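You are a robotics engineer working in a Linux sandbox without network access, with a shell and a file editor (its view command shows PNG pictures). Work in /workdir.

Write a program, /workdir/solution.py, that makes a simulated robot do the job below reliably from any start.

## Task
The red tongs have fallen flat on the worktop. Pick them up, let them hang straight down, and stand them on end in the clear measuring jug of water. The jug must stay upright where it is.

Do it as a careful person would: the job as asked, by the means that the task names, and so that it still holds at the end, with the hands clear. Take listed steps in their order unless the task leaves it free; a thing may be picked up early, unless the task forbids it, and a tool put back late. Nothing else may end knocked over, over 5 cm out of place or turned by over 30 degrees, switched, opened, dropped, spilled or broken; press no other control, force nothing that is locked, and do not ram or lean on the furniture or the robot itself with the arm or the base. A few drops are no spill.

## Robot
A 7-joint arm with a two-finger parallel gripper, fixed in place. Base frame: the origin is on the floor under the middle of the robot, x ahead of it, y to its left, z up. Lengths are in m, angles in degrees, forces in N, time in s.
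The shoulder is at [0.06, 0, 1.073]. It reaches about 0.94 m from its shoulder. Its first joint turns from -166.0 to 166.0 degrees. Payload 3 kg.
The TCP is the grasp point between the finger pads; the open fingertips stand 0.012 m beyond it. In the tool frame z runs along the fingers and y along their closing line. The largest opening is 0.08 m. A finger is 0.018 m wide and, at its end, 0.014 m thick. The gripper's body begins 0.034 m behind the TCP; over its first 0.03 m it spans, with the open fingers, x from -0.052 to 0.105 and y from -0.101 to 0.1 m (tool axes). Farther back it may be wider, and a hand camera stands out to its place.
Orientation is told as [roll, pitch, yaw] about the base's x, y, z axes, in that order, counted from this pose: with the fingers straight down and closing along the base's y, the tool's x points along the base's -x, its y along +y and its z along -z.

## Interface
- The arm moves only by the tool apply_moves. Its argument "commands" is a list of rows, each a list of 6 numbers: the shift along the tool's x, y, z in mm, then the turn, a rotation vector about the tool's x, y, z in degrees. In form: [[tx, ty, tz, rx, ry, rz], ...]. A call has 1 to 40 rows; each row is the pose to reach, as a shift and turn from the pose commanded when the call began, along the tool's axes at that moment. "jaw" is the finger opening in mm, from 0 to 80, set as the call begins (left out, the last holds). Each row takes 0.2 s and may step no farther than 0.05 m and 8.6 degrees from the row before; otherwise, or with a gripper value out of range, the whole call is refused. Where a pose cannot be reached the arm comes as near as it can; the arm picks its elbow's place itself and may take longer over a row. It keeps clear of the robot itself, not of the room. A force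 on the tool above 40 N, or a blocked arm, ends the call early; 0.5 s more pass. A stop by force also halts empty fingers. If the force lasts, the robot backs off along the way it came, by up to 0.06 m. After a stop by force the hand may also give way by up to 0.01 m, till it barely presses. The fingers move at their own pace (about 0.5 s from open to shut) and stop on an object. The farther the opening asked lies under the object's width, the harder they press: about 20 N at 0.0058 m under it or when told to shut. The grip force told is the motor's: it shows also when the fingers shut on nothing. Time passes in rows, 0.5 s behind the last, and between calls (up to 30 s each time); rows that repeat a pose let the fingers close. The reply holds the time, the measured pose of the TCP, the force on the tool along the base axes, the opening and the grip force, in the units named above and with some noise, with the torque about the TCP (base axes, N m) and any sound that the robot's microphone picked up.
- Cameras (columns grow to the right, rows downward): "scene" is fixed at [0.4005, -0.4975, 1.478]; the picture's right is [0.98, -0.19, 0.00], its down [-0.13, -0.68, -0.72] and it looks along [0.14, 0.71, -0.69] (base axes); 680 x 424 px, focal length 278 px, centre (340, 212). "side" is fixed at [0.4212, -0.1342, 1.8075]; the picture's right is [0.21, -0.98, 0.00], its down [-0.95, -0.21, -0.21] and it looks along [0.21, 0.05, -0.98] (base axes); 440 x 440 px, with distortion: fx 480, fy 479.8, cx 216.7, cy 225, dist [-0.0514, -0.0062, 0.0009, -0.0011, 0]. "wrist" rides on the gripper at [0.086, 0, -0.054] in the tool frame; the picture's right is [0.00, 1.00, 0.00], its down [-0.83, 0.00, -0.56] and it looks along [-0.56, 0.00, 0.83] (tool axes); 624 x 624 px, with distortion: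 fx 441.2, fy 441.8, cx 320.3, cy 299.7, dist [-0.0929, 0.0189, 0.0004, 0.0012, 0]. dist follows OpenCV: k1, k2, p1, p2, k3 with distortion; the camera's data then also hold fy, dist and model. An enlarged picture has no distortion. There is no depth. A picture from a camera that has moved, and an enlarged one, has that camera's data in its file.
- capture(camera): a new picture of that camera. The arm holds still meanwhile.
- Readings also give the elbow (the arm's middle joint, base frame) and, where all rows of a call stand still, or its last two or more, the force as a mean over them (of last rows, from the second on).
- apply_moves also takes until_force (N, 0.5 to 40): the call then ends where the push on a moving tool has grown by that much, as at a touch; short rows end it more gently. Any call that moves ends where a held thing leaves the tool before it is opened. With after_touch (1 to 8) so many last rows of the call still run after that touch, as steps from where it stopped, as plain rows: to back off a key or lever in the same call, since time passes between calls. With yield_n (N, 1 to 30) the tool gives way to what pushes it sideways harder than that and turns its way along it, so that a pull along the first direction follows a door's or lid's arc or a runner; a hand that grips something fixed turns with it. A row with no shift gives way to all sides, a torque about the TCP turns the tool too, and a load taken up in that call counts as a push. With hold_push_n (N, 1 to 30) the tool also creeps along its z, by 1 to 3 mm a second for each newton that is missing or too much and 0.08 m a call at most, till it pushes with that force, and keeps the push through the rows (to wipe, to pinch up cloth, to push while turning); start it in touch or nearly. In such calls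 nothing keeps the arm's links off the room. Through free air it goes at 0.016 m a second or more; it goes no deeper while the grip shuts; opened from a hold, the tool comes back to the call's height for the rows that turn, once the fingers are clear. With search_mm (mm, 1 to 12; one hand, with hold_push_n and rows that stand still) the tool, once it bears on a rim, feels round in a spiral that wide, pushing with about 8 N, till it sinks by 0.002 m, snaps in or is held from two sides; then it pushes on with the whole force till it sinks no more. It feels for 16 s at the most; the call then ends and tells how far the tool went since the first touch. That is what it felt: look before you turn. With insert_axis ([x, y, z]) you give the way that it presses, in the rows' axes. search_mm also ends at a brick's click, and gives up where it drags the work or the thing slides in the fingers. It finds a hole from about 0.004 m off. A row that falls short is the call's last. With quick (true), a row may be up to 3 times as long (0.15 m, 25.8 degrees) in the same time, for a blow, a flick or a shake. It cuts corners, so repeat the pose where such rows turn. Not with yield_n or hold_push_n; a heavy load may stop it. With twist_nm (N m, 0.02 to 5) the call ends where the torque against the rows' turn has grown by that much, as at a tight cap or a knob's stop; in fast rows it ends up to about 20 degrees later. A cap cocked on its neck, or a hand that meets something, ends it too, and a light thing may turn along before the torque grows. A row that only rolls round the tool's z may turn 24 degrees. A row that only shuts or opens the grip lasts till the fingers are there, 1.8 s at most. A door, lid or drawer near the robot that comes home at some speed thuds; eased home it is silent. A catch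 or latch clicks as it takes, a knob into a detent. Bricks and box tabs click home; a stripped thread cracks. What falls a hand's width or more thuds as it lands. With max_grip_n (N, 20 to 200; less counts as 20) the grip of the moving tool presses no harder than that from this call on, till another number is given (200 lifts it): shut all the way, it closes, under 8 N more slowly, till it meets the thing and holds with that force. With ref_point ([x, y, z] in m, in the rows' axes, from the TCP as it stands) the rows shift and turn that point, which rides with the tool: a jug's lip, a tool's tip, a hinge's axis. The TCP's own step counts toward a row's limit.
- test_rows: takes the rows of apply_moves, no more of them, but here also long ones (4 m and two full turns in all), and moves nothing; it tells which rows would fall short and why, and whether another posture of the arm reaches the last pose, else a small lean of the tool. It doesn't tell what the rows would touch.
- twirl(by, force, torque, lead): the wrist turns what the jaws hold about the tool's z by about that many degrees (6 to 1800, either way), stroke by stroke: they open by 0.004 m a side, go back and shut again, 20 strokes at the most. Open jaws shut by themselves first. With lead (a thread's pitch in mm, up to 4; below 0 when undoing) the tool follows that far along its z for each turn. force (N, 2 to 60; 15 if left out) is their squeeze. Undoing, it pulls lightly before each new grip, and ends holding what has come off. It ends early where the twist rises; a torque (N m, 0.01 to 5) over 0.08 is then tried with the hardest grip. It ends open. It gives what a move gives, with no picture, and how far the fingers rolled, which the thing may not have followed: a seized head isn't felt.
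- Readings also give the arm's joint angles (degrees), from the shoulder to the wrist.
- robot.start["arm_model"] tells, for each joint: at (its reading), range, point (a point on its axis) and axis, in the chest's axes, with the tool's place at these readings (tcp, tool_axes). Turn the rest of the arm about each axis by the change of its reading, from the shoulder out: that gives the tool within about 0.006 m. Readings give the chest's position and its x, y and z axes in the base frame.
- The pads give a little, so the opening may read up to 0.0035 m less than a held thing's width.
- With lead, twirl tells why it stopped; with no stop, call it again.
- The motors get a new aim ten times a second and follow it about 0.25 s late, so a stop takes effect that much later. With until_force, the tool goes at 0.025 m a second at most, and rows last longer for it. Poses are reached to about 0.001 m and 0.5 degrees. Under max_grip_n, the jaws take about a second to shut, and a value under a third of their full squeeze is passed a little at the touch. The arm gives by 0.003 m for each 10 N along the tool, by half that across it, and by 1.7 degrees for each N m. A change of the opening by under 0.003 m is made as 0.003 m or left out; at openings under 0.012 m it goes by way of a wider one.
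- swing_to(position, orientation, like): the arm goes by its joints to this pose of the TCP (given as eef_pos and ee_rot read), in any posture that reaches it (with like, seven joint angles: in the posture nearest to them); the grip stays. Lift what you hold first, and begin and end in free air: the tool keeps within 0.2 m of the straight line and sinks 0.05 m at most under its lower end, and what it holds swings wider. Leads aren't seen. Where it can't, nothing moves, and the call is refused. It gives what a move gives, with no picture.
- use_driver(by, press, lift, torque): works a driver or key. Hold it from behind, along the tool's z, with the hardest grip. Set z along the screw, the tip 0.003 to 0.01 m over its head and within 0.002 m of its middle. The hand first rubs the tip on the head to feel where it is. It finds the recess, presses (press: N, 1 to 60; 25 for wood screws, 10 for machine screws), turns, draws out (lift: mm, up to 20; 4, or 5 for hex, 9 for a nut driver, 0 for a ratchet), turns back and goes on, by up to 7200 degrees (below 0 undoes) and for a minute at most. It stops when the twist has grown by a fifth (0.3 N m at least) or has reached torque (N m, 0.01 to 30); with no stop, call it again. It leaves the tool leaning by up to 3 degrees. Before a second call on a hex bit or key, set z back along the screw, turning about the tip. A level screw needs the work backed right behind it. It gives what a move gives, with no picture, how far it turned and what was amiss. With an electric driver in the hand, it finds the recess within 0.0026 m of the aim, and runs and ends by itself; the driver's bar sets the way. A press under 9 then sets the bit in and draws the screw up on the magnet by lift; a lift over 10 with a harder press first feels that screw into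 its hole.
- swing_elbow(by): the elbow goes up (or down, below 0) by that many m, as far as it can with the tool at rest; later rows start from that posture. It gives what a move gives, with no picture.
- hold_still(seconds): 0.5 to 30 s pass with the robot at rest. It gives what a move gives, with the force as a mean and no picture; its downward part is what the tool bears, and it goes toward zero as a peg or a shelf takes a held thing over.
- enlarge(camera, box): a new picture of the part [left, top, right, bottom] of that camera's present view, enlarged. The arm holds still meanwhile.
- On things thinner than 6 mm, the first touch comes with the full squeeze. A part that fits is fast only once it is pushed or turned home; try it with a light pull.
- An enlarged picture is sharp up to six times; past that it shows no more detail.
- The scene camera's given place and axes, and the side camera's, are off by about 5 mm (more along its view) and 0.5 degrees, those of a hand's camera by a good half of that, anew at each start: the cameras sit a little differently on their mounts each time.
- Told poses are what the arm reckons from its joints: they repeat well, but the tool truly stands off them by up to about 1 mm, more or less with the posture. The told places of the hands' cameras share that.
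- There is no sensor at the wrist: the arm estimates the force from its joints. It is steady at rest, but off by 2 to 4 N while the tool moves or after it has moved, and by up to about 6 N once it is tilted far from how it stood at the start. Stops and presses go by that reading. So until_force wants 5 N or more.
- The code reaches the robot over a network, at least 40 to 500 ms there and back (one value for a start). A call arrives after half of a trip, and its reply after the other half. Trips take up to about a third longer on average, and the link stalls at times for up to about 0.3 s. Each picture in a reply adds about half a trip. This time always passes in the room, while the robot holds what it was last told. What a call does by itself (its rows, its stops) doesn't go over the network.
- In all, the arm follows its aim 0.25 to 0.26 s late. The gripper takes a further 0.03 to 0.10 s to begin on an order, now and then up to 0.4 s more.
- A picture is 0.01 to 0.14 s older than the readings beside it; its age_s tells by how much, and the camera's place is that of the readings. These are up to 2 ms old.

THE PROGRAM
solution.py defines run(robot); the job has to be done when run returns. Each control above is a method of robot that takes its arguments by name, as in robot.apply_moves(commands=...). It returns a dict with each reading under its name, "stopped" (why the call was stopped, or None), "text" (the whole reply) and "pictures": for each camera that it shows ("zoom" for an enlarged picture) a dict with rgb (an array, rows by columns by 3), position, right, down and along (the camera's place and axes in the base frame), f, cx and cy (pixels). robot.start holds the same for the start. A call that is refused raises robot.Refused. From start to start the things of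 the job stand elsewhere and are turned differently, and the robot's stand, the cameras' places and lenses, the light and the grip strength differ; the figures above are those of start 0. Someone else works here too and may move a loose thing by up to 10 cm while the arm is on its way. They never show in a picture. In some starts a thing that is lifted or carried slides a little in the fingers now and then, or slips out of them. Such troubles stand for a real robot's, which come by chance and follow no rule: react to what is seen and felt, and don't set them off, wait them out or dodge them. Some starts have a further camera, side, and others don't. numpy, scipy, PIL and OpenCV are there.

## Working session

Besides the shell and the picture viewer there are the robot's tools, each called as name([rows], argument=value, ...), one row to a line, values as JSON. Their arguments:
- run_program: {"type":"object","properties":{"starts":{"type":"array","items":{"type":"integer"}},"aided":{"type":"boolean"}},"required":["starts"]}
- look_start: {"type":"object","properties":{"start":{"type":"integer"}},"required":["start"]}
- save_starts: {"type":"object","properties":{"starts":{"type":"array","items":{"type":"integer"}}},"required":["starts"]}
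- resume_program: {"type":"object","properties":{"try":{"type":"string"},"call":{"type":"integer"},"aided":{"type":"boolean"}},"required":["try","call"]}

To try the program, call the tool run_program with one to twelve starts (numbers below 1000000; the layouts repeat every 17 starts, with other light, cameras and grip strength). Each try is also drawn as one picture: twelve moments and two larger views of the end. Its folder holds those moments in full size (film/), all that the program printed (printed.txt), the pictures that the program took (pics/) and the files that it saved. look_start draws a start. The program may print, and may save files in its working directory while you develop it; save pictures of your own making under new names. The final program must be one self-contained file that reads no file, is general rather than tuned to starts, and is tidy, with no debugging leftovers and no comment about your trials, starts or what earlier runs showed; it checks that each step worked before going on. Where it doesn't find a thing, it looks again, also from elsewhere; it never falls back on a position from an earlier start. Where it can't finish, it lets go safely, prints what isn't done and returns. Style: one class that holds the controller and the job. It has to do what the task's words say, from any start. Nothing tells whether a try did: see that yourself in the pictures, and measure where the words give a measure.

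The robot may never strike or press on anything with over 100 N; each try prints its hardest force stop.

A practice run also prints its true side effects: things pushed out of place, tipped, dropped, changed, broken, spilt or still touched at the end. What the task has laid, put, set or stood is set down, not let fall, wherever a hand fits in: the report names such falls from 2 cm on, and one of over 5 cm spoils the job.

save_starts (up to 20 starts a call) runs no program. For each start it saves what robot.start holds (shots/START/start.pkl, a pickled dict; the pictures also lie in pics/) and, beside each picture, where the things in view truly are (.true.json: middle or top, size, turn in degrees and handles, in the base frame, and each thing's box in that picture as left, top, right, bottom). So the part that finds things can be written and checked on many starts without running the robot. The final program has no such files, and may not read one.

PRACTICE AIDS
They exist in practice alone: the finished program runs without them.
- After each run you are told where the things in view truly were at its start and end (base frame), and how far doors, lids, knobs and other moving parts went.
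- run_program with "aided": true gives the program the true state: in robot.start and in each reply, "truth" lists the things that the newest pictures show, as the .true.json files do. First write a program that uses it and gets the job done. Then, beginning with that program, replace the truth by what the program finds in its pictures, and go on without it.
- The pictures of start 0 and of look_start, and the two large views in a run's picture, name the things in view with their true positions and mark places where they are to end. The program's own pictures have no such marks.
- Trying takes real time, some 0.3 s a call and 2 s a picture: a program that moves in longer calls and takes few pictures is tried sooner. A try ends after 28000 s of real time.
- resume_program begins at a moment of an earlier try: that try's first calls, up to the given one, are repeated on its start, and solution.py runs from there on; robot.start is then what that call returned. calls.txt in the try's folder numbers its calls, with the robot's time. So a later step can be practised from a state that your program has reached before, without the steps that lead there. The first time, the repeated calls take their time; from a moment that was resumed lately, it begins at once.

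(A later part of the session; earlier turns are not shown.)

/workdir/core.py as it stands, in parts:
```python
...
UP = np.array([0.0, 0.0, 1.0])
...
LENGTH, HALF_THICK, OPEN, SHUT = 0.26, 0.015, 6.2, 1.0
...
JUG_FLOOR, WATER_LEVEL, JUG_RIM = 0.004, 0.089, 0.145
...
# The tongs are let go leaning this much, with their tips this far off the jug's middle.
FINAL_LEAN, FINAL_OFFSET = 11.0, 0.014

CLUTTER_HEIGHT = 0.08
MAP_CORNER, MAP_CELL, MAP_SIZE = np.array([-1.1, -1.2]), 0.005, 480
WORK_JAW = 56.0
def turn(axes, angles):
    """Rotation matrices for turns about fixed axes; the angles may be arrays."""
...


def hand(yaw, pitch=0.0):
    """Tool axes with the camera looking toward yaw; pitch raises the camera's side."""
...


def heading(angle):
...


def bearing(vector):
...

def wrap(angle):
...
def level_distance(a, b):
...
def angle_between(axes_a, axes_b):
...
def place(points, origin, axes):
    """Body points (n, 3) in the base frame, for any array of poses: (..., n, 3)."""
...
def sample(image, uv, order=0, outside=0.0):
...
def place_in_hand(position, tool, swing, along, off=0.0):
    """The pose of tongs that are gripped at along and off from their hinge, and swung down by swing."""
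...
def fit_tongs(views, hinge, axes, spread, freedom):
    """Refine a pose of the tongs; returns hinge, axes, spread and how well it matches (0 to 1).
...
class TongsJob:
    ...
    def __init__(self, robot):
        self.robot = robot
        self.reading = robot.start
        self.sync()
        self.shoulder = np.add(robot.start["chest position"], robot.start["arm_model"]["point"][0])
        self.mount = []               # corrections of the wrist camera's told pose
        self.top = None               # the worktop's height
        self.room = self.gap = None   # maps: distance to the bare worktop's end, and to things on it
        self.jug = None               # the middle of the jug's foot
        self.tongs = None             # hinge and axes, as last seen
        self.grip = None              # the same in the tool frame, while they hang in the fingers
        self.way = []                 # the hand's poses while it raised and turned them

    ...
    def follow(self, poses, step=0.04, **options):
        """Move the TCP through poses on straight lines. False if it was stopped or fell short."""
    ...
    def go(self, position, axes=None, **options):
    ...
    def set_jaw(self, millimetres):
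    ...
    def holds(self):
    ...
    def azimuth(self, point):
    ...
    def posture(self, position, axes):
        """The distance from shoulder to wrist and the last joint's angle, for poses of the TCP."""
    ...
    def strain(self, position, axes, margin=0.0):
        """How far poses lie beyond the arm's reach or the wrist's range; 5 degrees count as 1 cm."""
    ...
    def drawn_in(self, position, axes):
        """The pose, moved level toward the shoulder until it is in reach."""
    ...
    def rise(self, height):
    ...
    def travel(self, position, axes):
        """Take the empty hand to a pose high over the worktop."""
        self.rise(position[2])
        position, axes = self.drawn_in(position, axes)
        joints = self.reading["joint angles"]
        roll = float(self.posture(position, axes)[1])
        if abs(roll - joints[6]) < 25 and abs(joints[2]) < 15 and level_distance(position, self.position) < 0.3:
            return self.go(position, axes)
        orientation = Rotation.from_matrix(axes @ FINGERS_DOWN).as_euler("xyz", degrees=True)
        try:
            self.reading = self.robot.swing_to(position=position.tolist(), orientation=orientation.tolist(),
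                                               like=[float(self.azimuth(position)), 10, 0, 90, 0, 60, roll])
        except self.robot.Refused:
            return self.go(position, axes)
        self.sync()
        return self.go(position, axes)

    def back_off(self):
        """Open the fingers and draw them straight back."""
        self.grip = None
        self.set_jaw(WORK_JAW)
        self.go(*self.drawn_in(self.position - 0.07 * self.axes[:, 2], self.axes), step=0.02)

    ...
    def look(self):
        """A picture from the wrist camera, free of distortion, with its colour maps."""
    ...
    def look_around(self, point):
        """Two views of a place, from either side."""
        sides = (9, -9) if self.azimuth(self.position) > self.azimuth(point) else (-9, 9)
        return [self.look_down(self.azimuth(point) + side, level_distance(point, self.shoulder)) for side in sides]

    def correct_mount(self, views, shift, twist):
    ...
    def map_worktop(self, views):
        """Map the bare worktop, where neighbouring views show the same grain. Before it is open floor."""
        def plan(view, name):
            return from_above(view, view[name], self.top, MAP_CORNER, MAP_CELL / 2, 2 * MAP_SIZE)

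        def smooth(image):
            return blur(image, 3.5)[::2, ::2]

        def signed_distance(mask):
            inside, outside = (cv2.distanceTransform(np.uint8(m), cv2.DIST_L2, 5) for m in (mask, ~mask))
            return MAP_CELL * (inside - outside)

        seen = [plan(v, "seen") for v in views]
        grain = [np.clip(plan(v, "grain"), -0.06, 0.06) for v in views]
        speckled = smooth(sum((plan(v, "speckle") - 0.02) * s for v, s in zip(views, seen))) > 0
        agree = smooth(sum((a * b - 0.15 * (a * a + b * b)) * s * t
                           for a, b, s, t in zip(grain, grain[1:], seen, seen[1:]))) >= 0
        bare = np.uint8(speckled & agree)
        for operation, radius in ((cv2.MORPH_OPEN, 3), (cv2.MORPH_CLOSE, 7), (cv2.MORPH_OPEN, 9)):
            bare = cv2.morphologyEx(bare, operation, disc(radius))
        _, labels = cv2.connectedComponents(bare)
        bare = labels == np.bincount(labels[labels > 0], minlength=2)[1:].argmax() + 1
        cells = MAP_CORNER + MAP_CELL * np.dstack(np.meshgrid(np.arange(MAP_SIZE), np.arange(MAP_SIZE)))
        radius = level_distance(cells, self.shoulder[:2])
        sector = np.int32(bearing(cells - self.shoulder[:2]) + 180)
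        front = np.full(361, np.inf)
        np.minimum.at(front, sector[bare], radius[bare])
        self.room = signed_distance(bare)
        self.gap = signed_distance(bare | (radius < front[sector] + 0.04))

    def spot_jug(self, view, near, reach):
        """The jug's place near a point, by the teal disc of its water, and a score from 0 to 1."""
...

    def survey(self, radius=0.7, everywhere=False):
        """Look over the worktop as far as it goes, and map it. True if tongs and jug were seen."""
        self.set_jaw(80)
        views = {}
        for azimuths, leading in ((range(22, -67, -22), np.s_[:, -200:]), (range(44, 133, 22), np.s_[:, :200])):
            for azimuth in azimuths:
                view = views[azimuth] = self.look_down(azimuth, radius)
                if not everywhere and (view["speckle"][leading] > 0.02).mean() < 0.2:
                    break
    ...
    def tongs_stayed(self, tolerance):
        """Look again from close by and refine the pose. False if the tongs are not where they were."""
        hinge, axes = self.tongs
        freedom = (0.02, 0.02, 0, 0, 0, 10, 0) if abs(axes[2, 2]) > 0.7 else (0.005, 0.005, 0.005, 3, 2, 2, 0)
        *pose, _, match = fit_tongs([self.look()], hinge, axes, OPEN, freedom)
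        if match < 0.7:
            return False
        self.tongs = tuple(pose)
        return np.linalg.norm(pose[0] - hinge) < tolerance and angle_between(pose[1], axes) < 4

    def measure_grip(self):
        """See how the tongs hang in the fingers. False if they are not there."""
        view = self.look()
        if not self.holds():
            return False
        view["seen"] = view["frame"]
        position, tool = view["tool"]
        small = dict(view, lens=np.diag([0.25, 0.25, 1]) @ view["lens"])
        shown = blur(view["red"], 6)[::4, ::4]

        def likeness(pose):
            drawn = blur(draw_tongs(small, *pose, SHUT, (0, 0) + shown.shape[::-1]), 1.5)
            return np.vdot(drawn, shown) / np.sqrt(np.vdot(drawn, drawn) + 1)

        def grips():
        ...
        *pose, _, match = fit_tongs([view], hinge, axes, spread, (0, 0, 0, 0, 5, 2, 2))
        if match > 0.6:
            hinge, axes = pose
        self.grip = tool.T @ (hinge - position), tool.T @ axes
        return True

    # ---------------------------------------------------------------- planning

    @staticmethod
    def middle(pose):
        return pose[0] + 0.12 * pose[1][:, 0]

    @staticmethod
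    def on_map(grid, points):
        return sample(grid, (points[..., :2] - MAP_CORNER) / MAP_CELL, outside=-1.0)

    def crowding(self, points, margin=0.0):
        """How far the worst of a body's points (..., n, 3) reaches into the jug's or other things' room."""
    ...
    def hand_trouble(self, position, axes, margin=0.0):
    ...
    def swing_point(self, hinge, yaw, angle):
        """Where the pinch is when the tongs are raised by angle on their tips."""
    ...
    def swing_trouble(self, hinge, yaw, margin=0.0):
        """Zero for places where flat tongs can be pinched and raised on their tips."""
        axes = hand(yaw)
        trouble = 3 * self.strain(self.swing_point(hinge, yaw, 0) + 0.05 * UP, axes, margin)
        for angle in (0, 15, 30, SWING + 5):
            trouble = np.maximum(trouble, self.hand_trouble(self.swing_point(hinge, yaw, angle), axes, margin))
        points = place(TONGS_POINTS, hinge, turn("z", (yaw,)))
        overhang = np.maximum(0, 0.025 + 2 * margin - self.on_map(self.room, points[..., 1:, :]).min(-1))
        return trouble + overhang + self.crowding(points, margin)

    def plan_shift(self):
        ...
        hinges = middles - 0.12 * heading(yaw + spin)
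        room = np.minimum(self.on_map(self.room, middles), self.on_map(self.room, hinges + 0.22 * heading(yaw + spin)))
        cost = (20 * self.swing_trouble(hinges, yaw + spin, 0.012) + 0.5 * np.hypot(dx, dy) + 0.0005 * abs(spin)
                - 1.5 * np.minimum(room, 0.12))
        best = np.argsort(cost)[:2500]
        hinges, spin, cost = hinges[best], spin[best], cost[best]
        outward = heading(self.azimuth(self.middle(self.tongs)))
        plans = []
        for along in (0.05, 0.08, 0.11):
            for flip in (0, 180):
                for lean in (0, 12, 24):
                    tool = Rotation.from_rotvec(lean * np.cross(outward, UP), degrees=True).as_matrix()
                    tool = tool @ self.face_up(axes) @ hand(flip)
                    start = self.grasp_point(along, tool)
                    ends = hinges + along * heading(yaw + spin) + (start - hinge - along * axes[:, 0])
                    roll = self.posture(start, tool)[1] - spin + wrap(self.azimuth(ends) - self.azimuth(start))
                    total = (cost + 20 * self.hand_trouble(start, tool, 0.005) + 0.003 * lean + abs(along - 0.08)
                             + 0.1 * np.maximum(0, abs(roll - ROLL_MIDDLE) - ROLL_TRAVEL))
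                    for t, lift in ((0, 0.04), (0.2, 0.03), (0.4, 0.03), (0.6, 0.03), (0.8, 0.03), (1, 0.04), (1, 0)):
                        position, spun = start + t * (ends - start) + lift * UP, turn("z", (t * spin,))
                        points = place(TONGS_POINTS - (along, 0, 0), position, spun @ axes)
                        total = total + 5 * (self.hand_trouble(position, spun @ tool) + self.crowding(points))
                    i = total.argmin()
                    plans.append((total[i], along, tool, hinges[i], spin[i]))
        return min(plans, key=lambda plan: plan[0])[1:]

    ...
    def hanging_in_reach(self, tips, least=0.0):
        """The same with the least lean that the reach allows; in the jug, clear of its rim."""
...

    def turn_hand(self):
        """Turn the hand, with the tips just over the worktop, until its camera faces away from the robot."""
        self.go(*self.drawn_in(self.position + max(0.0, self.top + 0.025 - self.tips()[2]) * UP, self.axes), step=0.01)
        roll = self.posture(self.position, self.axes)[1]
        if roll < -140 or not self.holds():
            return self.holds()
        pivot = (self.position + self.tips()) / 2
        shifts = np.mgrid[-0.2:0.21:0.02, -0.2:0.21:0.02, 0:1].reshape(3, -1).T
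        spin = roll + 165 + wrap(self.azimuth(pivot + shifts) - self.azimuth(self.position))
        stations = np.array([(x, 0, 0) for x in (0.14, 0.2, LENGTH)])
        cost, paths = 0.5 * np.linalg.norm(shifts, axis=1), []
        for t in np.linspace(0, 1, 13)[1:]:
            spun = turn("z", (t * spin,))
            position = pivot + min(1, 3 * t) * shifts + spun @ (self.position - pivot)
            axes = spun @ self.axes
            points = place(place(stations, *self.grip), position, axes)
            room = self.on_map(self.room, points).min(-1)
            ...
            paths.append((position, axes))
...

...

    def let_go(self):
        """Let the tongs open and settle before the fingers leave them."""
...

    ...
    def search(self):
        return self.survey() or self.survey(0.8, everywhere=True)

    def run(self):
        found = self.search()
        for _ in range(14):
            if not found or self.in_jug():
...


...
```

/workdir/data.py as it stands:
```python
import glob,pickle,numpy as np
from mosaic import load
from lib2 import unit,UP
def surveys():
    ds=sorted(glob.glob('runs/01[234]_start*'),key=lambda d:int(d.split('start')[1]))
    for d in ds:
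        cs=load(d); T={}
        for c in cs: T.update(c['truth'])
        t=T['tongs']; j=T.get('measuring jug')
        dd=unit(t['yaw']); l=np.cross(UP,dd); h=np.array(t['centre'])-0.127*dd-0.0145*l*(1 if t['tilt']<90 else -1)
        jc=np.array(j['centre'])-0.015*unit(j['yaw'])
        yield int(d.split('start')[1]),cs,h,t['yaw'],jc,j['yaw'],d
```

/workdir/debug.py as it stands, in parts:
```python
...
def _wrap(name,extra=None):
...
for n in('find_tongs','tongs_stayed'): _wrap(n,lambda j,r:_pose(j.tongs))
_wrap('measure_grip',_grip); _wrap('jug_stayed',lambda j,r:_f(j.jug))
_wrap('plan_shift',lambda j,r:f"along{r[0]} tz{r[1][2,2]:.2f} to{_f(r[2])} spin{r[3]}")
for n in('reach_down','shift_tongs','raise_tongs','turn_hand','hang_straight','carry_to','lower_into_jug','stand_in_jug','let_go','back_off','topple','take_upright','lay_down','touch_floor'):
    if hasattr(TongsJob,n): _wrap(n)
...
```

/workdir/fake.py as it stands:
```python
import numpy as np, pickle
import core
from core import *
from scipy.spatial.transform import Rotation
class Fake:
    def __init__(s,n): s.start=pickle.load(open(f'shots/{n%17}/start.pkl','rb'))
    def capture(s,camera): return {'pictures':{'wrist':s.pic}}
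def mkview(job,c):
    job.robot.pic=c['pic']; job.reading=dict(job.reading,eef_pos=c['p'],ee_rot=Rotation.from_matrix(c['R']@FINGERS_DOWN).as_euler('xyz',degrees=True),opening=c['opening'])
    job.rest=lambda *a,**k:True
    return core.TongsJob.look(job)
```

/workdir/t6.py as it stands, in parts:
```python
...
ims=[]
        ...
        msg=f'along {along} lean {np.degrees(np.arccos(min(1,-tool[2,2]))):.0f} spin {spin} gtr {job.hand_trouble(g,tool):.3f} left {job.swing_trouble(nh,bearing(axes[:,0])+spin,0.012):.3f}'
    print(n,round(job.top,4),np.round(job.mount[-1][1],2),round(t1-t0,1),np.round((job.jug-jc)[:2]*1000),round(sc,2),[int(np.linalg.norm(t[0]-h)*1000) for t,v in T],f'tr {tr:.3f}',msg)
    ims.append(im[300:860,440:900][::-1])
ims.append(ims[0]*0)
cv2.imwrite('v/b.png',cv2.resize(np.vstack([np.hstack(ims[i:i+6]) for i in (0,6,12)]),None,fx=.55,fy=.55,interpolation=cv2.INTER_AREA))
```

```bash
cd /workdir && python - <<'E'
s=open('core.py').read()
def rep(a,b):
    global s
    assert s.count(a)==1,(s.count(a),a)
    s=s.replace(a,b)
def block(start,end,new):
    global s
    a=s.index(start); b=s.index(end,a); s=s[:a]+new+s[b:]
rep('''        freedom = (0.02, 0.02, 0, 0, 0, 10, 0) if abs(axes[2, 2]) > 0.7 else (0.005, 0.005, 0.005, 3, 2, 2, 0)
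        *pose, _, match = fit_tongs([self.look()], hinge, axes, OPEN, freedom)
''','''        plumb = np.eye(3)[abs(axes[2]).argmax()]
        *pose, _, match = fit_tongs([self.look()], hinge, axes, OPEN, np.r_[0.02 * (1 - plumb), 10 * plumb, 0])
''')
rep('''        self.room = self.gap = None   # maps: distance to the bare worktop's end, and to things on it
''','''        self.edge = self.gap = None   # maps: distance to the worktop's edge, and to things on it
        self.room = None              # and to the nearer of the two
''')
rep('''        self.gap = signed_distance(bare | (radius < front[sector] + 0.04))
''','''        self.edge = signed_distance(radius >= front[sector])
        self.gap = signed_distance(bare | (radius < front[sector] + 0.04))
''')
rep('''    def measure_grip(self):
        """See how the tongs hang in the fingers. False if they are not there."""
        view = self.look()
        if not self.holds():
            return False
        view["seen"] = view["frame"]
''','''    def measure_grip(self, view):
        """See how the tongs hang in the fingers. False if they are not there."""
        if not self.holds():
            return False
        view = dict(view, seen=view["frame"])
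''')
block("    def turn_hand(self):","    def let_go(self):",'''    def bring_near(self):
        """Take the slanting tongs to the jug's side, low over bare worktop, and turn their tips toward the robot."""
        axes = hand(bearing(-self.axes[:, 0]))
        tips = np.r_[self.tips()[:2], self.top + CARRY_HEIGHT]
        position = tips - axes @ self.axes.T @ (self.tips() - self.position)
        if not (self.go(*self.drawn_in(position, axes), step=0.015) and self.holds()):
            return False
        path = self.plan_way()
        self.way += path
        return self.follow(path, step=0.03) and self.measure_grip(self.look())

    def hang_straight(self):
        """Tilt the hand until the tongs are seen to hang straight down."""
        tips = np.r_[self.position[:2], self.top + CARRY_HEIGHT]
        for _ in range(4):
            self.go(*self.hanging_in_reach(tips), step=0.02)
            if not self.measure_grip(self.look()):
                return False
            if angle_between(self.hanging_in_reach(tips)[1], self.axes) < 3:
                return True
        return False

    def carry_to(self, point):
        """Lift the tips over the rim's height and take them across to a point."""
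        start, end = self.tips(), np.r_[point[:2], self.top + JUG_RIM + CARRY_HEIGHT]
        lifted = np.r_[start[:2], end[2]]
        tips = np.r_[np.linspace(start, lifted, int(abs(end[2] - start[2]) / 0.02) + 2)[1:],
                     np.linspace(lifted, end, int(level_distance(start, end) / 0.025) + 2)[1:]]
        return self.follow([self.hanging_in_reach(p) for p in tips], step=0.03) and self.holds()

    def over_jug(self, tolerance):
        """Look, and note how the tongs hang and where the jug is. True if their tips are over its middle."""
        view = self.look()
        if not self.measure_grip(view):
            return False
        point, score = self.spot_jug(view, self.jug, 0.16)
        if score < 0.48:
            return False
        self.jug = point
        return level_distance(self.tips(), point) < tolerance

    def lower_into_jug(self):
        """Lower the tips to the jug's floor, and lean the tongs to just short of the rim."""
        floor, rim = self.top + JUG_FLOOR, self.top + JUG_RIM

        def pose(height):
            lean = np.interp(height, (floor + 0.02, floor + 0.06), (FINAL_LEAN, 0))
            return self.hanging_in_reach(np.r_[self.jug[:2], height], lean)

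        if not (self.follow([pose(rim + 0.025), pose(rim - 0.025)], step=0.01, until_force=8) and self.over_jug(0.025)):
            return False
        self.follow([pose(z) for z in np.linspace(rim - 0.03, floor + 0.02, 12)], until_force=8)
        for _ in range(3):
            if not (self.measure_grip(self.look()) and self.tips()[2] < floor + 0.04):
                return False
            self.follow([pose(floor - 0.002)], step=0.002, until_force=5)
            if self.tips()[2] < floor + 0.015:
                return self.holds()
        return False

    def stand_in_jug(self):
        """Take the gripped tongs into the jug. True when they rest on its floor, ready to be let go."""
        if not (self.measure_grip(self.look()) and self.bring_near() and self.hang_straight()):
            return False
        origin = self.tips()
        for attempt in range(1, 9):
            if self.carry_to(self.jug) and self.over_jug(0.012) and self.lower_into_jug():
                return True
            if attempt % 2 == 0 and self.holds():
                self.carry_to(origin)
                self.over_jug(0)
            if not self.holds():
                break
        return False

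''')
rep('''    @staticmethod
    def face_up(axes):''','''    def plan_way(self):
        """Poses that take the held tongs to a place beside the jug that is clear and far from the edge."""
        pivot = (self.position + self.tips()) / 2
        dx, dy, bow = np.mgrid[-0.36:0.37:0.02, -0.36:0.37:0.02, -0.12:0.13:0.04].reshape(3, -1)
        shifts = (self.jug - pivot) * (1, 1, 0) + np.c_[dx, dy, 0 * dx]
        bows = bow[:, None] * heading(self.azimuth(pivot + shifts / 2))
        roll = self.posture(self.position, self.axes)[1]
        spin = roll + 165 + wrap(self.azimuth(pivot + shifts) - self.azimuth(self.position))
        stations = place(np.array([(x, 0, 0) for x in (0.14, 0.2, LENGTH)]), *self.grip)
        cost, paths = 0.3 * abs(bow), []
        for t in np.linspace(0, 1, 17)[1:]:
            spun = turn("z", (t * spin,))
            position = pivot + t * shifts + np.sin(np.pi * t) * bows + spun @ (self.position - pivot)
            axes = spun @ self.axes
            points = place(stations, position, axes)
            room = self.on_map(self.room, points).min(-1) + self.on_map(self.room, position - 0.08 * axes[:, :, 0] * -1)
            cost += 10 * self.strain(position, axes) + 3 * self.crowding(points, 0.02) - 0.1 * np.minimum(room, 0.16)
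            paths.append((position, axes))
        plumb = position * (1, 1, 0) + self.top * UP
        cost += (30 * self.crowding(plumb[:, None], 0.04) + level_distance(plumb, self.jug)
                 - 3 * np.minimum(self.on_map(self.edge, plumb), 0.22) - np.minimum(self.on_map(self.gap, plumb), 0.1))
        best = cost.argmin()
        return [(position[best], axes[best]) for position, axes in paths]

    @staticmethod
    def face_up(axes):''')
rep("position - 0.08 * axes[:, :, 0] * -1)","position + 0.08 * axes[:, :, 0])")
rep("CLUTTER_HEIGHT = 0.08","CLUTTER_HEIGHT, CARRY_HEIGHT = 0.08, 0.03")
rep("FINAL_LEAN, FINAL_OFFSET = 11.0, 0.014","FINAL_LEAN, FINAL_OFFSET = 1.0, 0.012")
rep("for _ in range(14):","for _ in range(30):")
open('core.py','w').write(s)
d=open('debug.py').read()
d=d.replace("_wrap('jug_stayed',","_wrap('over_jug',").replace("'turn_hand'","'bring_near'")
open('debug.py','w').write(d)
d=open('sm.py').read()
d=d.replace("'jug_stayed'","'over_jug'").replace("'turn_hand'","'bring_near'")
open('sm.py','w').write(d)
t=open('t6.py').read()
t=t.replace("    print(n,","""        hinge,axes=nh,turn('z',(bearing(axes[:,0])+spin,))
    yaw=bearing(axes[:,0]); job.position,job.axes=job.swing_point(hinge,yaw,60)+0.02*UP,hand(yaw); job.position=job.drawn_in(job.position,job.axes)[0]; job.grip=place_in_hand(np.zeros(3),np.eye(3),60,.012)
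    t3=time.time(); path=job.plan_way(); msg=f'way {time.time()-t3:.2f}s strain {max(job.strain(*p) for p in path):.3f} edge {job.on_map(job.edge,path[-1][0][None])[0]:.2f} dj {level_distance(path[-1][0],job.jug):.2f}'
    for p in path: job.position,job.axes=p; cv2.line(im,px(p[0]),px(job.tips()),(0,255,255),1)
    cv2.circle(im,px(p[0]),4,(0,0,0),-1)
    print(n,""").replace("round(job.top,4),np.round(job.mount[-1][1],2),round(t1-t0,1),np.round((job.jug-jc)[:2]*1000),round(sc,2),[int(np.linalg.norm(t[0]-h)*1000) for t,v in T],","")
t=t.replace("im[300:860,440:900][::-1]","im[300:860,440:900][::-1] if n in (1,5,10) else im[260:720,560:900][::-1]").replace("ims.append(ims[0]*0)","ims=[cv2.resize(i,(340,460)) for i in ims]; ims.append(ims[0]*0)").replace("fx=.55,fy=.55","fx=.8,fy=.8")
open('t6b.py','w').write(t)
E
python t6b.py
```

```text
0 tr 0.000 way 0.11s strain 0.000 edge 0.22 dj 0.27
1 tr 0.138 way 0.11s strain 0.000 edge 0.34 dj 0.17
2 tr 0.000 way 0.11s strain 0.000 edge 0.22 dj 0.16
3 tr 0.143 way 0.11s strain 0.000 edge 0.23 dj 0.17
4 tr 0.015 way 0.10s strain 0.001 edge 0.23 dj 0.17
5 tr 0.137 way 0.10s strain 0.000 edge 0.26 dj 0.17
6 tr 0.040 way 0.10s strain 0.000 edge 0.19 dj 0.18
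7 tr 0.051 way 0.10s strain 0.000 edge 0.19 dj 0.18
8 tr 0.121 way 0.11s strain 0.000 edge 0.18 dj 0.18
9 tr 0.109 way 0.12s strain 0.004 edge 0.21 dj 0.17
10 tr 0.078 way 0.10s strain 0.000 edge 0.23 dj 0.17
11 tr 0.000 way 0.10s strain 0.000 edge 0.22 dj 0.26
12 tr 0.015 way 0.10s strain 0.002 edge 0.20 dj 0.18
13 tr 0.000 way 0.10s strain 0.000 edge 0.21 dj 0.24
14 tr 0.071 way 0.11s strain 0.000 edge 0.19 dj 0.17
15 tr 0.039 way 0.11s strain 0.000 edge 0.22 dj 0.23
16 tr 0.124 way 0.11s strain 0.000 edge 0.23 dj 0.18
```

View /workdir/v/b.png

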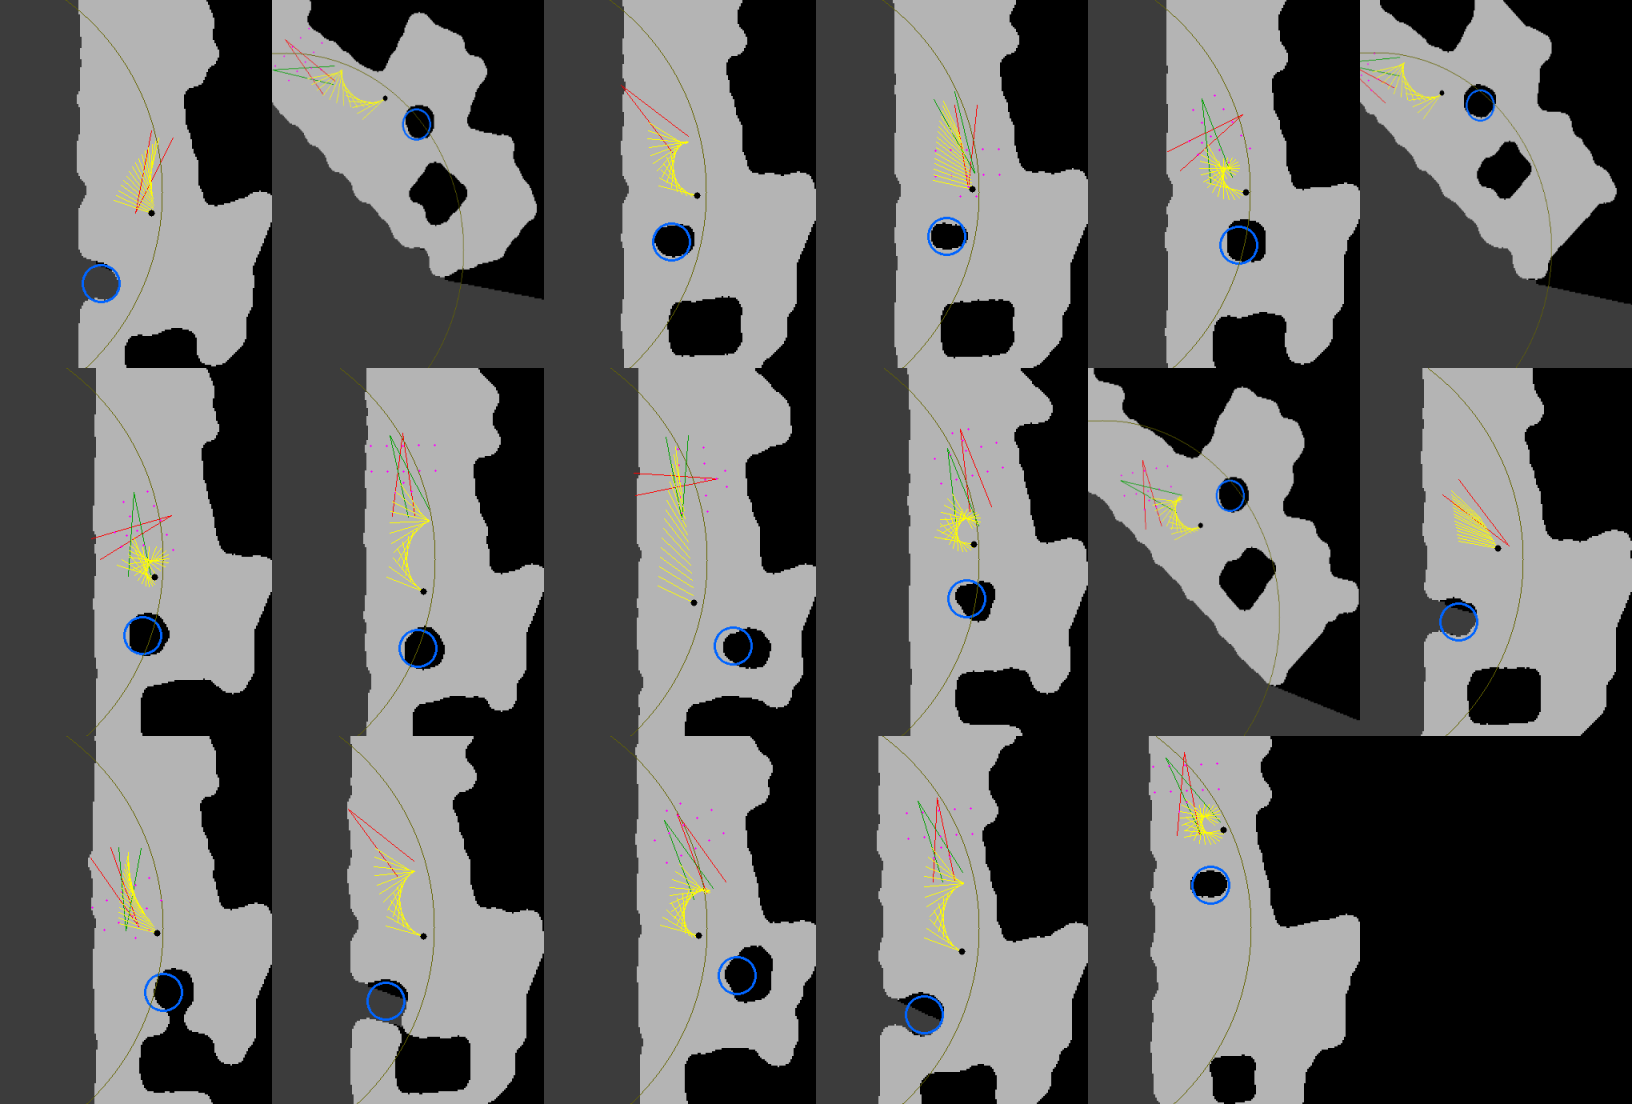

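```bash
cd /workdir && cat core.py debug.py > solution.py
```

```text
(no output)
```

run_program(starts=[121,126,108,129,130,131,132,133], aided=true)

```text
start 121: the program ran to its end; ended at 171 s after 120 calls; force stops 0; side effects: tongs on the floor; picture: runs/020_start121/film.png
truly, at the start (base frame, m): tongs middle [0.642, 0.253, 0.915], turned -45.0 degrees
truly, at the end (base frame, m): tongs middle [0.353, 0.215, 0.015], turned -122.0 degrees; pepper bowl middle [0.937, 0.142, 0.937], turned -90.0 degrees; stock cube middle [0.929, 0.206, 0.923], turned -90.0 degrees; red pepper half middle [0.946, 0.265, 0.934], turned -87.0 degrees; paprika bowl middle [0.996, 0.207, 0.937], turned -90.0 degrees; oil bowl middle [1.017, 0.106, 0.937], turned -90.0 degrees; yellow pepper half middle [1.007, 0.299, 0.933], turned -162.0 degrees; chopping board middle [0.998, 0.25, 0.909], turned -78.0 degrees; tomato middle [0.972, 0.379, 0.941]; spring onion middle [0.997, 0.33, 0.922], turned -152.0 degrees; spring onion middle [0.985, 0.344, 0.922], turned -159.0 degrees; spring onion middle [0.981, 0.367, 0.923], turned -162.0 degrees
truly, parts that move: kitchen scale tare button slides from 0 (shut) to 2 (open) mm: -0 at the start, -0 to -0 on the way, -0 at the end; right middle cupboard door turns from 0 (shut) to 108 (open) degrees: 0 at the start, 0 to 0 on the way, 0 at the end; dial turns from 0 (shut) to 355 (open) degrees: 0 at the start, 0 to 0 on the way, 0 at the end
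Not done: I can't see the tongs or the jug.

start 126: the program ran to its end; ended at 172 s after 104 calls; force stops 0; side effects: none; picture: runs/020_start126/film.png
truly, at the start (base frame, m): tongs middle [0.725, 0.27, 0.915], turned -89.0 degrees; measuring jug top [0.755, -0.276, 0.904], turned -124.0 degrees; measuring jug middle [0.747, -0.288, 0.972], turned -124.0 degrees
truly, at the end (base frame, m): tongs middle [0.751, -0.291, 1.039], turned -112.0 degrees; measuring jug middle [0.747, -0.288, 0.972], turned -124.0 degrees
truly, parts that move: left middle cupboard door turns from 0 (shut) to 108 (open) degrees: 0 at the start, 0 to 0 on the way, 0 at the end; kitchen scale tare button slides from 0 (shut) to 2 (open) mm: -0 at the start, -0 to -0 on the way, -0 at the end
Done: the tongs stand in the jug.

start 108: the program ran to its end; ended at 205 s after 121 calls; force stops 1, the hardest at 40 N; side effects: none; picture: runs/020_start108/film.png
truly, at the start (base frame, m): tongs middle [0.726, 0.074, 0.915], turned -156.0 degrees
truly, at the end (base frame, m): tongs middle [0.728, -0.244, 1.039], turned -85.0 degrees; measuring jug middle [0.731, -0.24, 0.972], turned -162.0 degrees
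truly, parts that move: kitchen scale tare button slides from 0 (shut) to 2 (open) mm: -0 at the start, -0 to -0 on the way, -0 at the end
Done: the tongs stand in the jug.

start 129: the program ran to its end; ended at 250 s after 159 calls; force stops 0; side effects: none; picture: runs/020_start129/film.png
truly, at the start (base frame, m): tongs middle [0.269, 0.476, 0.915], turned -80.0 degrees; pepper bowl middle [0.385, 0.657, 0.937], turned -45.0 degrees; stock cube middle [0.335, 0.696, 0.923], turned -45.0 degrees; red pepper half middle [0.304, 0.751, 0.934], turned -42.0 degrees; paprika bowl middle [0.381, 0.745, 0.937], turned -45.0 degrees; oil bowl middle [0.467, 0.688, 0.937], turned -45.0 degrees; chopping board middle [0.352, 0.777, 0.909], turned -33.0 degrees; yellow pepper half middle [0.324, 0.818, 0.933], turned -117.0 degrees; tomato middle [0.242, 0.849, 0.941]; spring onion middle [0.257, 0.848, 0.923], turned -117.0 degrees; spring onion middle [0.276, 0.834, 0.922], turned -114.0 degrees; spring onion middle [0.295, 0.832, 0.922], turned -107.0 degrees
truly, at the end (base frame, m): tongs middle [0.601, 0.444, 1.039], turned -24.0 degrees; measuring jug middle [0.593, 0.45, 0.972], turned -127.0 degrees; sunflower oil bottle middle [0.848, 0.41, 1.036], turned -25.0 degrees; kitchen scale middle [0.679, 0.156, 0.909], turned -41.0 degrees
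truly, parts that move: kitchen scale tare button slides from 0 (shut) to 2 (open) mm: -0 at the start, -0 to -0 on the way, -0 at the end; dial turns from 0 (shut) to 355 (open) degrees: 0 at the start, 0 to 0 on the way, 0 at the end
Done: the tongs stand in the jug.

start 130: the program ran to its end; ended at 210 s after 127 calls; force stops 0; side effects: none; picture: runs/020_start130/film.png
truly, at the start (base frame, m): tongs middle [0.665, 0.122, 0.915], turned 135.0 degrees; measuring jug middle [0.62, -0.183, 0.972], turned 42.0 degrees
truly, at the end (base frame, m): tongs middle [0.598, -0.205, 1.039], turned -108.0 degrees; measuring jug middle [0.62, -0.183, 0.972], turned 42.0 degrees
truly, parts that move: kitchen scale tare button slides from 0 (shut) to 2 (open) mm: -0 at the start, -0 to -0 on the way, -0 at the end
Done: the tongs stand in the jug.

start 131: the program ran to its end; ended at 190 s after 121 calls; force stops 0; side effects: none; picture: runs/020_start131/film.png
truly, at the start (base frame, m): tongs middle [0.663, 0.109, 0.915], turned 117.0 degrees
truly, at the end (base frame, m): tongs middle [0.81, -0.216, 1.039], turned -90.0 degrees; measuring jug middle [0.801, -0.212, 0.972], turned -141.0 degrees; kitchen scale tare button middle [0.758, -0.481, 0.919], slid to -0.0 (shut 0.0, open 0.002); kitchen scale middle [0.84, -0.42, 0.909], turned -86.0 degrees
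truly, parts that move: kitchen scale tare button slides from 0 (shut) to 2 (open) mm: -0 at the start, -0 to -0 on the way, -0 at the end; top pan unit pan drawer slides from 0 (shut) to 475 (open) mm: 0 at the start, 0 to 0 on the way, 0 at the end
Done: the tongs stand in the jug.

start 132: the program ran to its end; ended at 128 s after 75 calls; force stops 0; side effects: none; picture: runs/020_start132/film.png
truly, at the start (base frame, m): tongs middle [0.635, 0.29, 0.913], turned -46.0 degrees; measuring jug middle [0.652, -0.216, 0.972], turned 103.0 degrees
truly, at the end (base frame, m): tongs middle [0.65, -0.241, 1.039], turned -101.0 degrees; measuring jug middle [0.651, -0.216, 0.972], turned 104.0 degrees
truly, parts that move: kitchen scale tare button slides from 0 (shut) to 2 (open) mm: -0 at the start, -0 to -0 on the way, -0 at the end
Done: the tongs stand in the jug.

start 133: the program ran to its end; ended at 188 s after 107 calls; force stops 0; side effects: none; picture: runs/020_start133/film.png
truly, at the start (base frame, m): tongs middle [0.789, 0.249, 0.915], turned -62.0 degrees; measuring jug top [0.9, -0.147, 0.904], turned 16.0 degrees
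truly, at the end (base frame, m): tongs middle [0.903, -0.161, 1.039], turned -114.0 degrees; measuring jug middle [0.914, -0.143, 0.972], turned 15.0 degrees; lid middle [1.14, -0.41, 1.167], turned -70.0 degrees; kitchen scale middle [0.84, -0.47, 0.909], turned -86.0 degrees
Done: the tongs stand in the jug.
```

```bash
cd /workdir && python sm.py 020
```

```text
108 surveyT reach_dF#36 shift#36 !!STOP62(left) shift#62 !!STOP63(force) raiseT#90 standT#110 | hang ['0.4'] tl 0 seen 0
121 surveyT raiseT#45 !!STOP49(left) bring_nF#49 standF#49 find_toF#59 surveyF !!REFUSED find_toF#120 surveyF | hang [] tl 90 seen None
126 surveyT shift#44 raiseT#72 standT#92 | hang ['0.2'] tl 0 seen 0
129 surveyT shift#46 !!STOP72(left) raiseF#72 !!STOP98(left) raiseF#98 raiseT#126 standT#146 | hang ['0.2'] tl 0 seen 0
130 surveyT !!STOP43(left) raiseF#43 !!STOP69(left) raiseF#69 raiseT#97 standT#116 | hang ['0.3'] tl 0 seen 0
131 surveyT reach_dF#36 shift#36 shift#63 raiseT#91 standT#110 | hang ['0.1'] tl 0 seen 0
132 surveyT raiseT#44 standT#64 | hang ['0.1'] tl 0 seen 0
133 surveyT shift#48 raiseT#76 standT#96 | hang ['0.0'] tl 0 seen 0
```

```bash
cd /workdir && grep -v '^ *fit\|jug?' runs/020_start121/log.txt | sed -n '6,16p' | cut -c1-250; grep REFUSED runs/020_start121/log.txt | cut -c1-300; grep -B3 -A3 'STOP 62' runs/020_start108/log.txt | cut -c1-220; grep plan_shift runs/020_start108/log.txt | cut -c1-200; ls runs/020_start121/film
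```

```text
  reach_down True  #40 t63 o55.9 g0 p[0.554 0.321 0.926] q[-0 118 0 78] T[0.642 0.253 0.915] y-45 tl0 z0.9
  pinch #42 t66 o20.7 g10 p[0.553 0.321 0.925] q[-0 118 0 78] T[0.641 0.252 0.915] y-45 tl0 z0.9
raise_tongs True  #45 t73 o16.8 g21 p[0.635 0.239 1.124] q[-4 96 1 67] T[0.681 0.199 1.024] y-54 tl59 z0.9
  measure_grip True a58.9 s9.4 off-1.5 y0.5 side-0.2 tips[0.727 0.146 0.910] tilt31.1 #47 t74 o16.8 g22 p[0.635 0.239 1.124] q[-4 96 1 67] T[0.681 0.199 1.024] y-54 tl59 z0.9
    !!STOP 49 apply_moves stopped in row 6: the held thing left the tool; the commanded pose is now the measured one [0.622 0.175 1.145] F [-0.6 -0.5 -0.5] o 0.0 None
  bring_near False  #49 t77 o0.0 g18 p[0.622 0.175 1.145] q[-5 102 1 28] T[0.448 0.088 0.660] y-96 tl84 z0.523
stand_in_jug False  #49 t77 o0.0 g18 p[0.622 0.175 1.145] q[-5 102 1 28] T[0.448 0.088 0.660] y-96 tl84 z0.523
back_off None  #51 t81 o55.7 g0 p[0.622 0.174 1.214] q[-4 91 1 28] T[0.353 0.215 0.015] y-122 tl180 z0.0
find_tongs False None #59 t92 o55.7 g0 p[0.618 0.057 1.288] q[-17 119 -9 -173] T[0.353 0.215 0.015] y-122 tl180 z0.0
survey False top0.8999850235716341 jug[ 0.69813144 -0.15623656  0.89998502] #78 t115 o79.8 g0 p[0.506 0.431 1.289] q[-8 108 -1 -180] T[0.353 0.215 0.015] y-122 tl180 z0.0
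  !!REFUSED swing_to it found no way there; nothing moved
  !!REFUSED swing_to it found no way there; nothing moved
      fit 0.92 sp6.2 e1z0.00 e3z1.00
    tongs_stayed True h[0.8444 0.2278 0.9147] e1[-0.76 -0.65 0.00] e3z1.00 yaw-139.4 #58 t98 o55.9 g0 p[0.784 0.176 0.915] q[0 75 -1 -26] T[0.757 0.134 0.915] y-139 tl0 z0.9
  reach_down True  #59 t99 o55.9 g0 p[0.783 0.175 0.915] q[0 75 -1 -27] T[0.757 0.134 0.915] y-139 tl0 z0.9
  !!STOP 62 apply_moves stopped in row 13: the held thing left the tool; the commanded pose is now the measured on [0.746 0.189 0.936] F [1.3 -0.4 1.6] o 0.0 None
shift_tongs None  #62 t107 o0.0 g16 p[0.746 0.189 0.936] q[11 86 -8 -81] T[0.772 0.145 0.915] y-78 tl0 z0.9
  !!STOP 63 apply_moves stopped in row 1: the force on the tool passed its limit at 40 N (the readings are from af [0.746 0.189 0.936] F [0.7 -0.6 0.8] o 0.0299 None
back_off None  #64 t109 o29.9 g0 p[0.746 0.189 1.006] q[12 82 -7 -81] T[0.771 0.145 0.915] y-78 tl0 z0.9
  plan_shift  along0.08 tz-1.00 to[0.720 0.210 0.915] spin70.0 #27 t39 o80.1 g0 p[0.654 -0.012 1.288] q[-17 113 -6 -176] T[0.726 0.074 0.915] y-156 tl0 z0.9
  plan_shift  along0.08 tz-1.00 to[0.732 0.268 0.915] spin60.0 #46 t74 o55.9 g0 p[0.652 -0.013 1.288] q[-19 113 -7 -175] T[0.757 0.134 0.915] y-139 tl0 z0.9
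00_0s.png
01_13s.png
02_25s.png
03_48s.png
04_62s.png
05_76s.png
06_88s.png
07_101s.png
08_115s.png
09_137s.png
10_154s.png
11_171s.png
```

View /workdir/runs/020_start121/film.png

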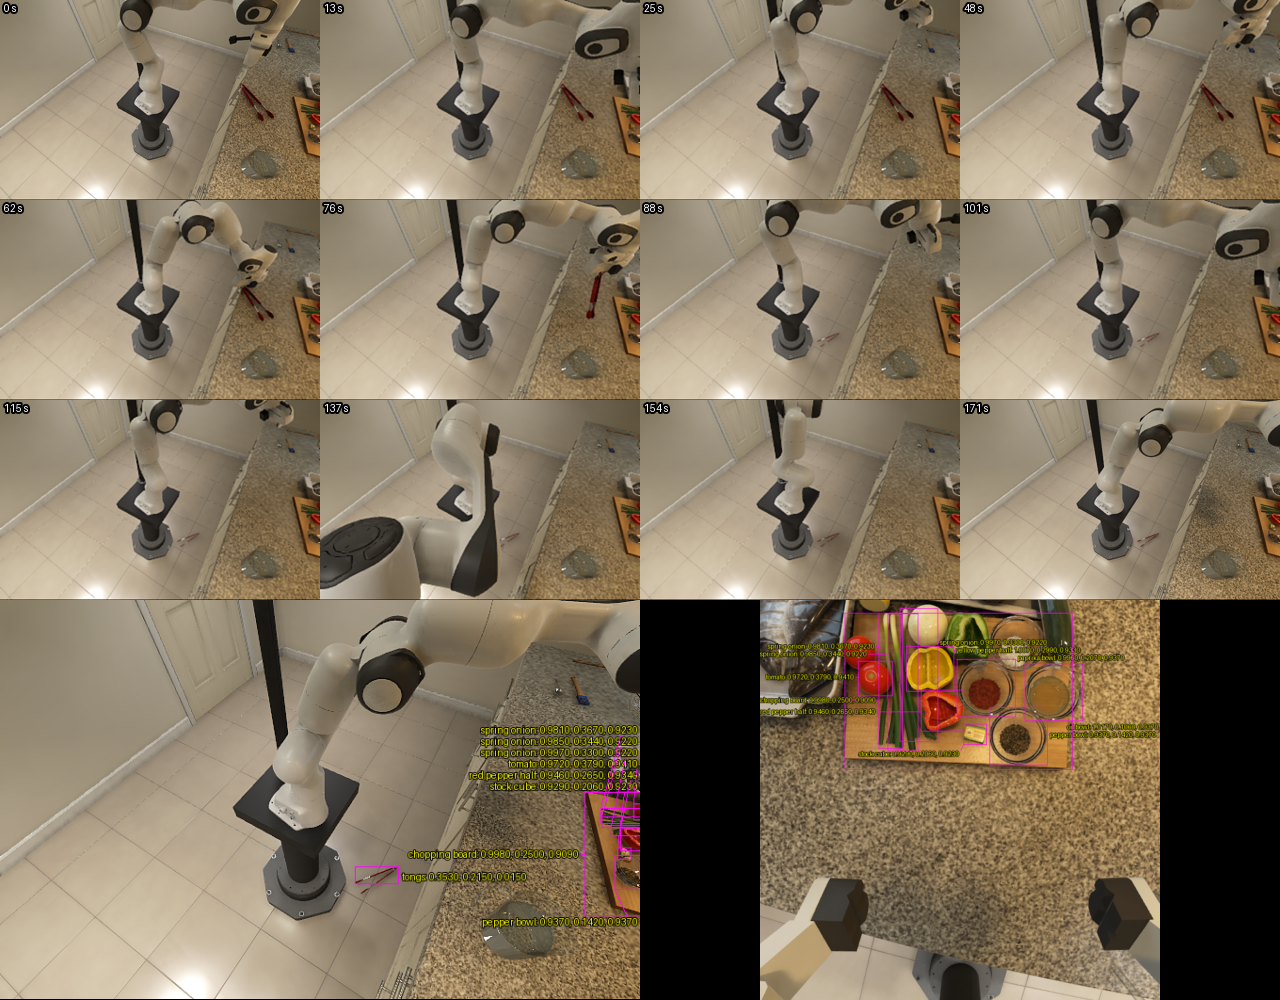

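```bash
cd /workdir && python - <<'E'
s=open('core.py').read()
def rep(a,b):
    global s
    assert s.count(a)==1,(s.count(a),a)
    s=s.replace(a,b)
def block(start,end,new):
    global s
    a=s.index(start); b=s.index(end,a); s=s[:a]+new+s[b:]
rep('''        self.rise(position[2])
        position, axes = self.drawn_in(position, axes)
''','''        self.rise(position[2])
        sweep = self.azimuth(position) - self.azimuth(self.position)
        if abs(sweep) > 50:
            self.follow([(self.shoulder + spun @ (self.position - self.shoulder), spun @ self.axes)
                         for spun in turn("z", (np.linspace(0, sweep, 12)[1:],))])
        position, axes = self.drawn_in(position, axes)
''')
rep('''        """Open the fingers and draw them straight back."""
        self.grip = None
        self.set_jaw(WORK_JAW)
''','''        """Draw the fingers straight back; they open first unless they are shut on nothing."""
        self.grip = None
        if self.reading["opening"] > 0.003:
            self.set_jaw(WORK_JAW)
''')
rep('''        """Two views of a place, from either side."""
''','''        """Two views of a place, from either side."""
        if self.reading["opening"] < 0.003:
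            self.set_jaw(WORK_JAW)
''')
rep('''        """Zero for places where flat tongs can be pinched and raised on their tips."""
''','''        """Zero where flat tongs can be raised on their tips and turned, their hinge never toward the edge."""
''')
rep('''        return trouble + overhang + self.crowding(points, margin)
''','''        inland, tips_inland = self.on_map(self.edge, hinge), self.on_map(self.edge, hinge + LENGTH * heading(yaw))
        exposed = np.maximum(0, np.maximum(0.1, tips_inland - 0.04) + 2 * margin - inland)
        long_turn = 0.002 * np.maximum(0, self.posture(hinge, axes)[1] + 20)
        return trouble + overhang + exposed + long_turn + self.crowding(points, margin)
''')
rep('''        return sample(grid, (points[..., :2] - MAP_CORNER) / MAP_CELL, outside=-1.0)''','''        return sample(grid, (points[..., :2] - MAP_CORNER) / MAP_CELL, outside=-1.0)''')
rep("for along in (0.05, 0.08, 0.11):","for along in (0.05, 0.08, 0.11, 0.14):")
rep('''                        total = total + 5 * (self.hand_trouble(position, spun @ tool) + self.crowding(points))
''','''                        exposed = np.maximum(0, 0.08 - self.on_map(self.edge, points[:, 2]))
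                        total = total + 5 * (self.hand_trouble(position, spun @ tool) + self.crowding(points)) + exposed
''')
rep('''            room = self.on_map(self.room, points).min(-1) + self.on_map(self.room, position + 0.08 * axes[:, :, 0])
            cost += 10 * self.strain(position, axes) + 3 * self.crowding(points, 0.02) - 0.1 * np.minimum(room, 0.16)
''','''            beyond_hinge = np.minimum(self.on_map(self.edge, position + 0.16 * axes[:, :, 0]), 0.12)
            room = np.minimum(self.on_map(self.room, points).min(-1), 0.08)
            cost += 10 * self.strain(position, axes) + 3 * self.crowding(points, 0.02) - 0.3 * room - beyond_hinge
''')
rep('''        return self.survey() or self.survey(0.8, everywhere=True)''','''        return self.survey(0.7) or self.survey(0.85) or self.survey(0.6, everywhere=True)''')
rep("def survey(self, radius=0.7, everywhere=False)","def survey(self, radius, everywhere=False)")
rep("FINAL_LEAN, FINAL_OFFSET = 1.0, 0.012","FINAL_LEAN, FINAL_OFFSET = 1.0, 0.012")
open('core.py','w').write(s)
E
sed -i "s/msg=f'way/msg+=f' way/" t6b.py; python t6b.py
```

```text
0 tr 0.054 along 0.08 lean 0 spin 20.0 gtr 0.000 left 0.000 way 0.10s strain 0.000 edge 0.22 dj 0.27
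1 tr 0.447 along 0.08 lean 0 spin -160.0 gtr 0.000 left 0.000 way 0.11s strain 0.000 edge 0.34 dj 0.17
2 tr 0.361 along 0.08 lean 0 spin 140.0 gtr 0.000 left 0.000 way 0.10s strain 0.000 edge 0.22 dj 0.16
3 tr 0.143 along 0.08 lean 0 spin 20.0 gtr 0.000 left 0.000 way 0.12s strain 0.000 edge 0.23 dj 0.17
4 tr 0.015 along 0.08 lean 0 spin -120.0 gtr 0.000 left 0.000 way 0.11s strain 0.000 edge 0.21 dj 0.17
5 tr 0.491 along 0.08 lean 0 spin -50.0 gtr 0.000 left 0.000 way 0.09s strain 0.000 edge 0.26 dj 0.17
6 tr 0.040 along 0.08 lean 0 spin -80.0 gtr 0.000 left 0.000 way 0.11s strain 0.000 edge 0.19 dj 0.18
7 tr 0.333 along 0.08 lean 0 spin -180.0 gtr 0.000 left 0.000 way 0.12s strain 0.000 edge 0.19 dj 0.18
8 tr 0.121 along 0.08 lean 0 spin -90.0 gtr 0.000 left 0.000 way 0.11s strain 0.003 edge 0.20 dj 0.21
9 tr 0.390 along 0.11 lean 0 spin 170.0 gtr 0.000 left 0.000 way 0.10s strain 0.000 edge 0.19 dj 0.17
10 tr 0.078 along 0.08 lean 0 spin -120.0 gtr 0.000 left 0.000 way 0.10s strain 0.000 edge 0.23 dj 0.17
11 tr 0.000  way 0.10s strain 0.000 edge 0.22 dj 0.26
12 tr 0.015 along 0.08 lean 0 spin -20.0 gtr 0.000 left 0.000 way 0.09s strain 0.002 edge 0.20 dj 0.18
13 tr 0.339 along 0.08 lean 0 spin 140.0 gtr 0.000 left 0.000 way 0.11s strain 0.000 edge 0.21 dj 0.24
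14 tr 0.382 along 0.08 lean 0 spin 160.0 gtr 0.000 left 0.000 way 0.10s strain 0.000 edge 0.19 dj 0.17
15 tr 0.317 along 0.08 lean 0 spin -170.0 gtr 0.000 left 0.000 way 0.11s strain 0.000 edge 0.22 dj 0.23
16 tr 0.429 along 0.08 lean 0 spin -150.0 gtr 0.000 left 0.028 way 0.09s strain 0.000 edge 0.23 dj 0.18
```

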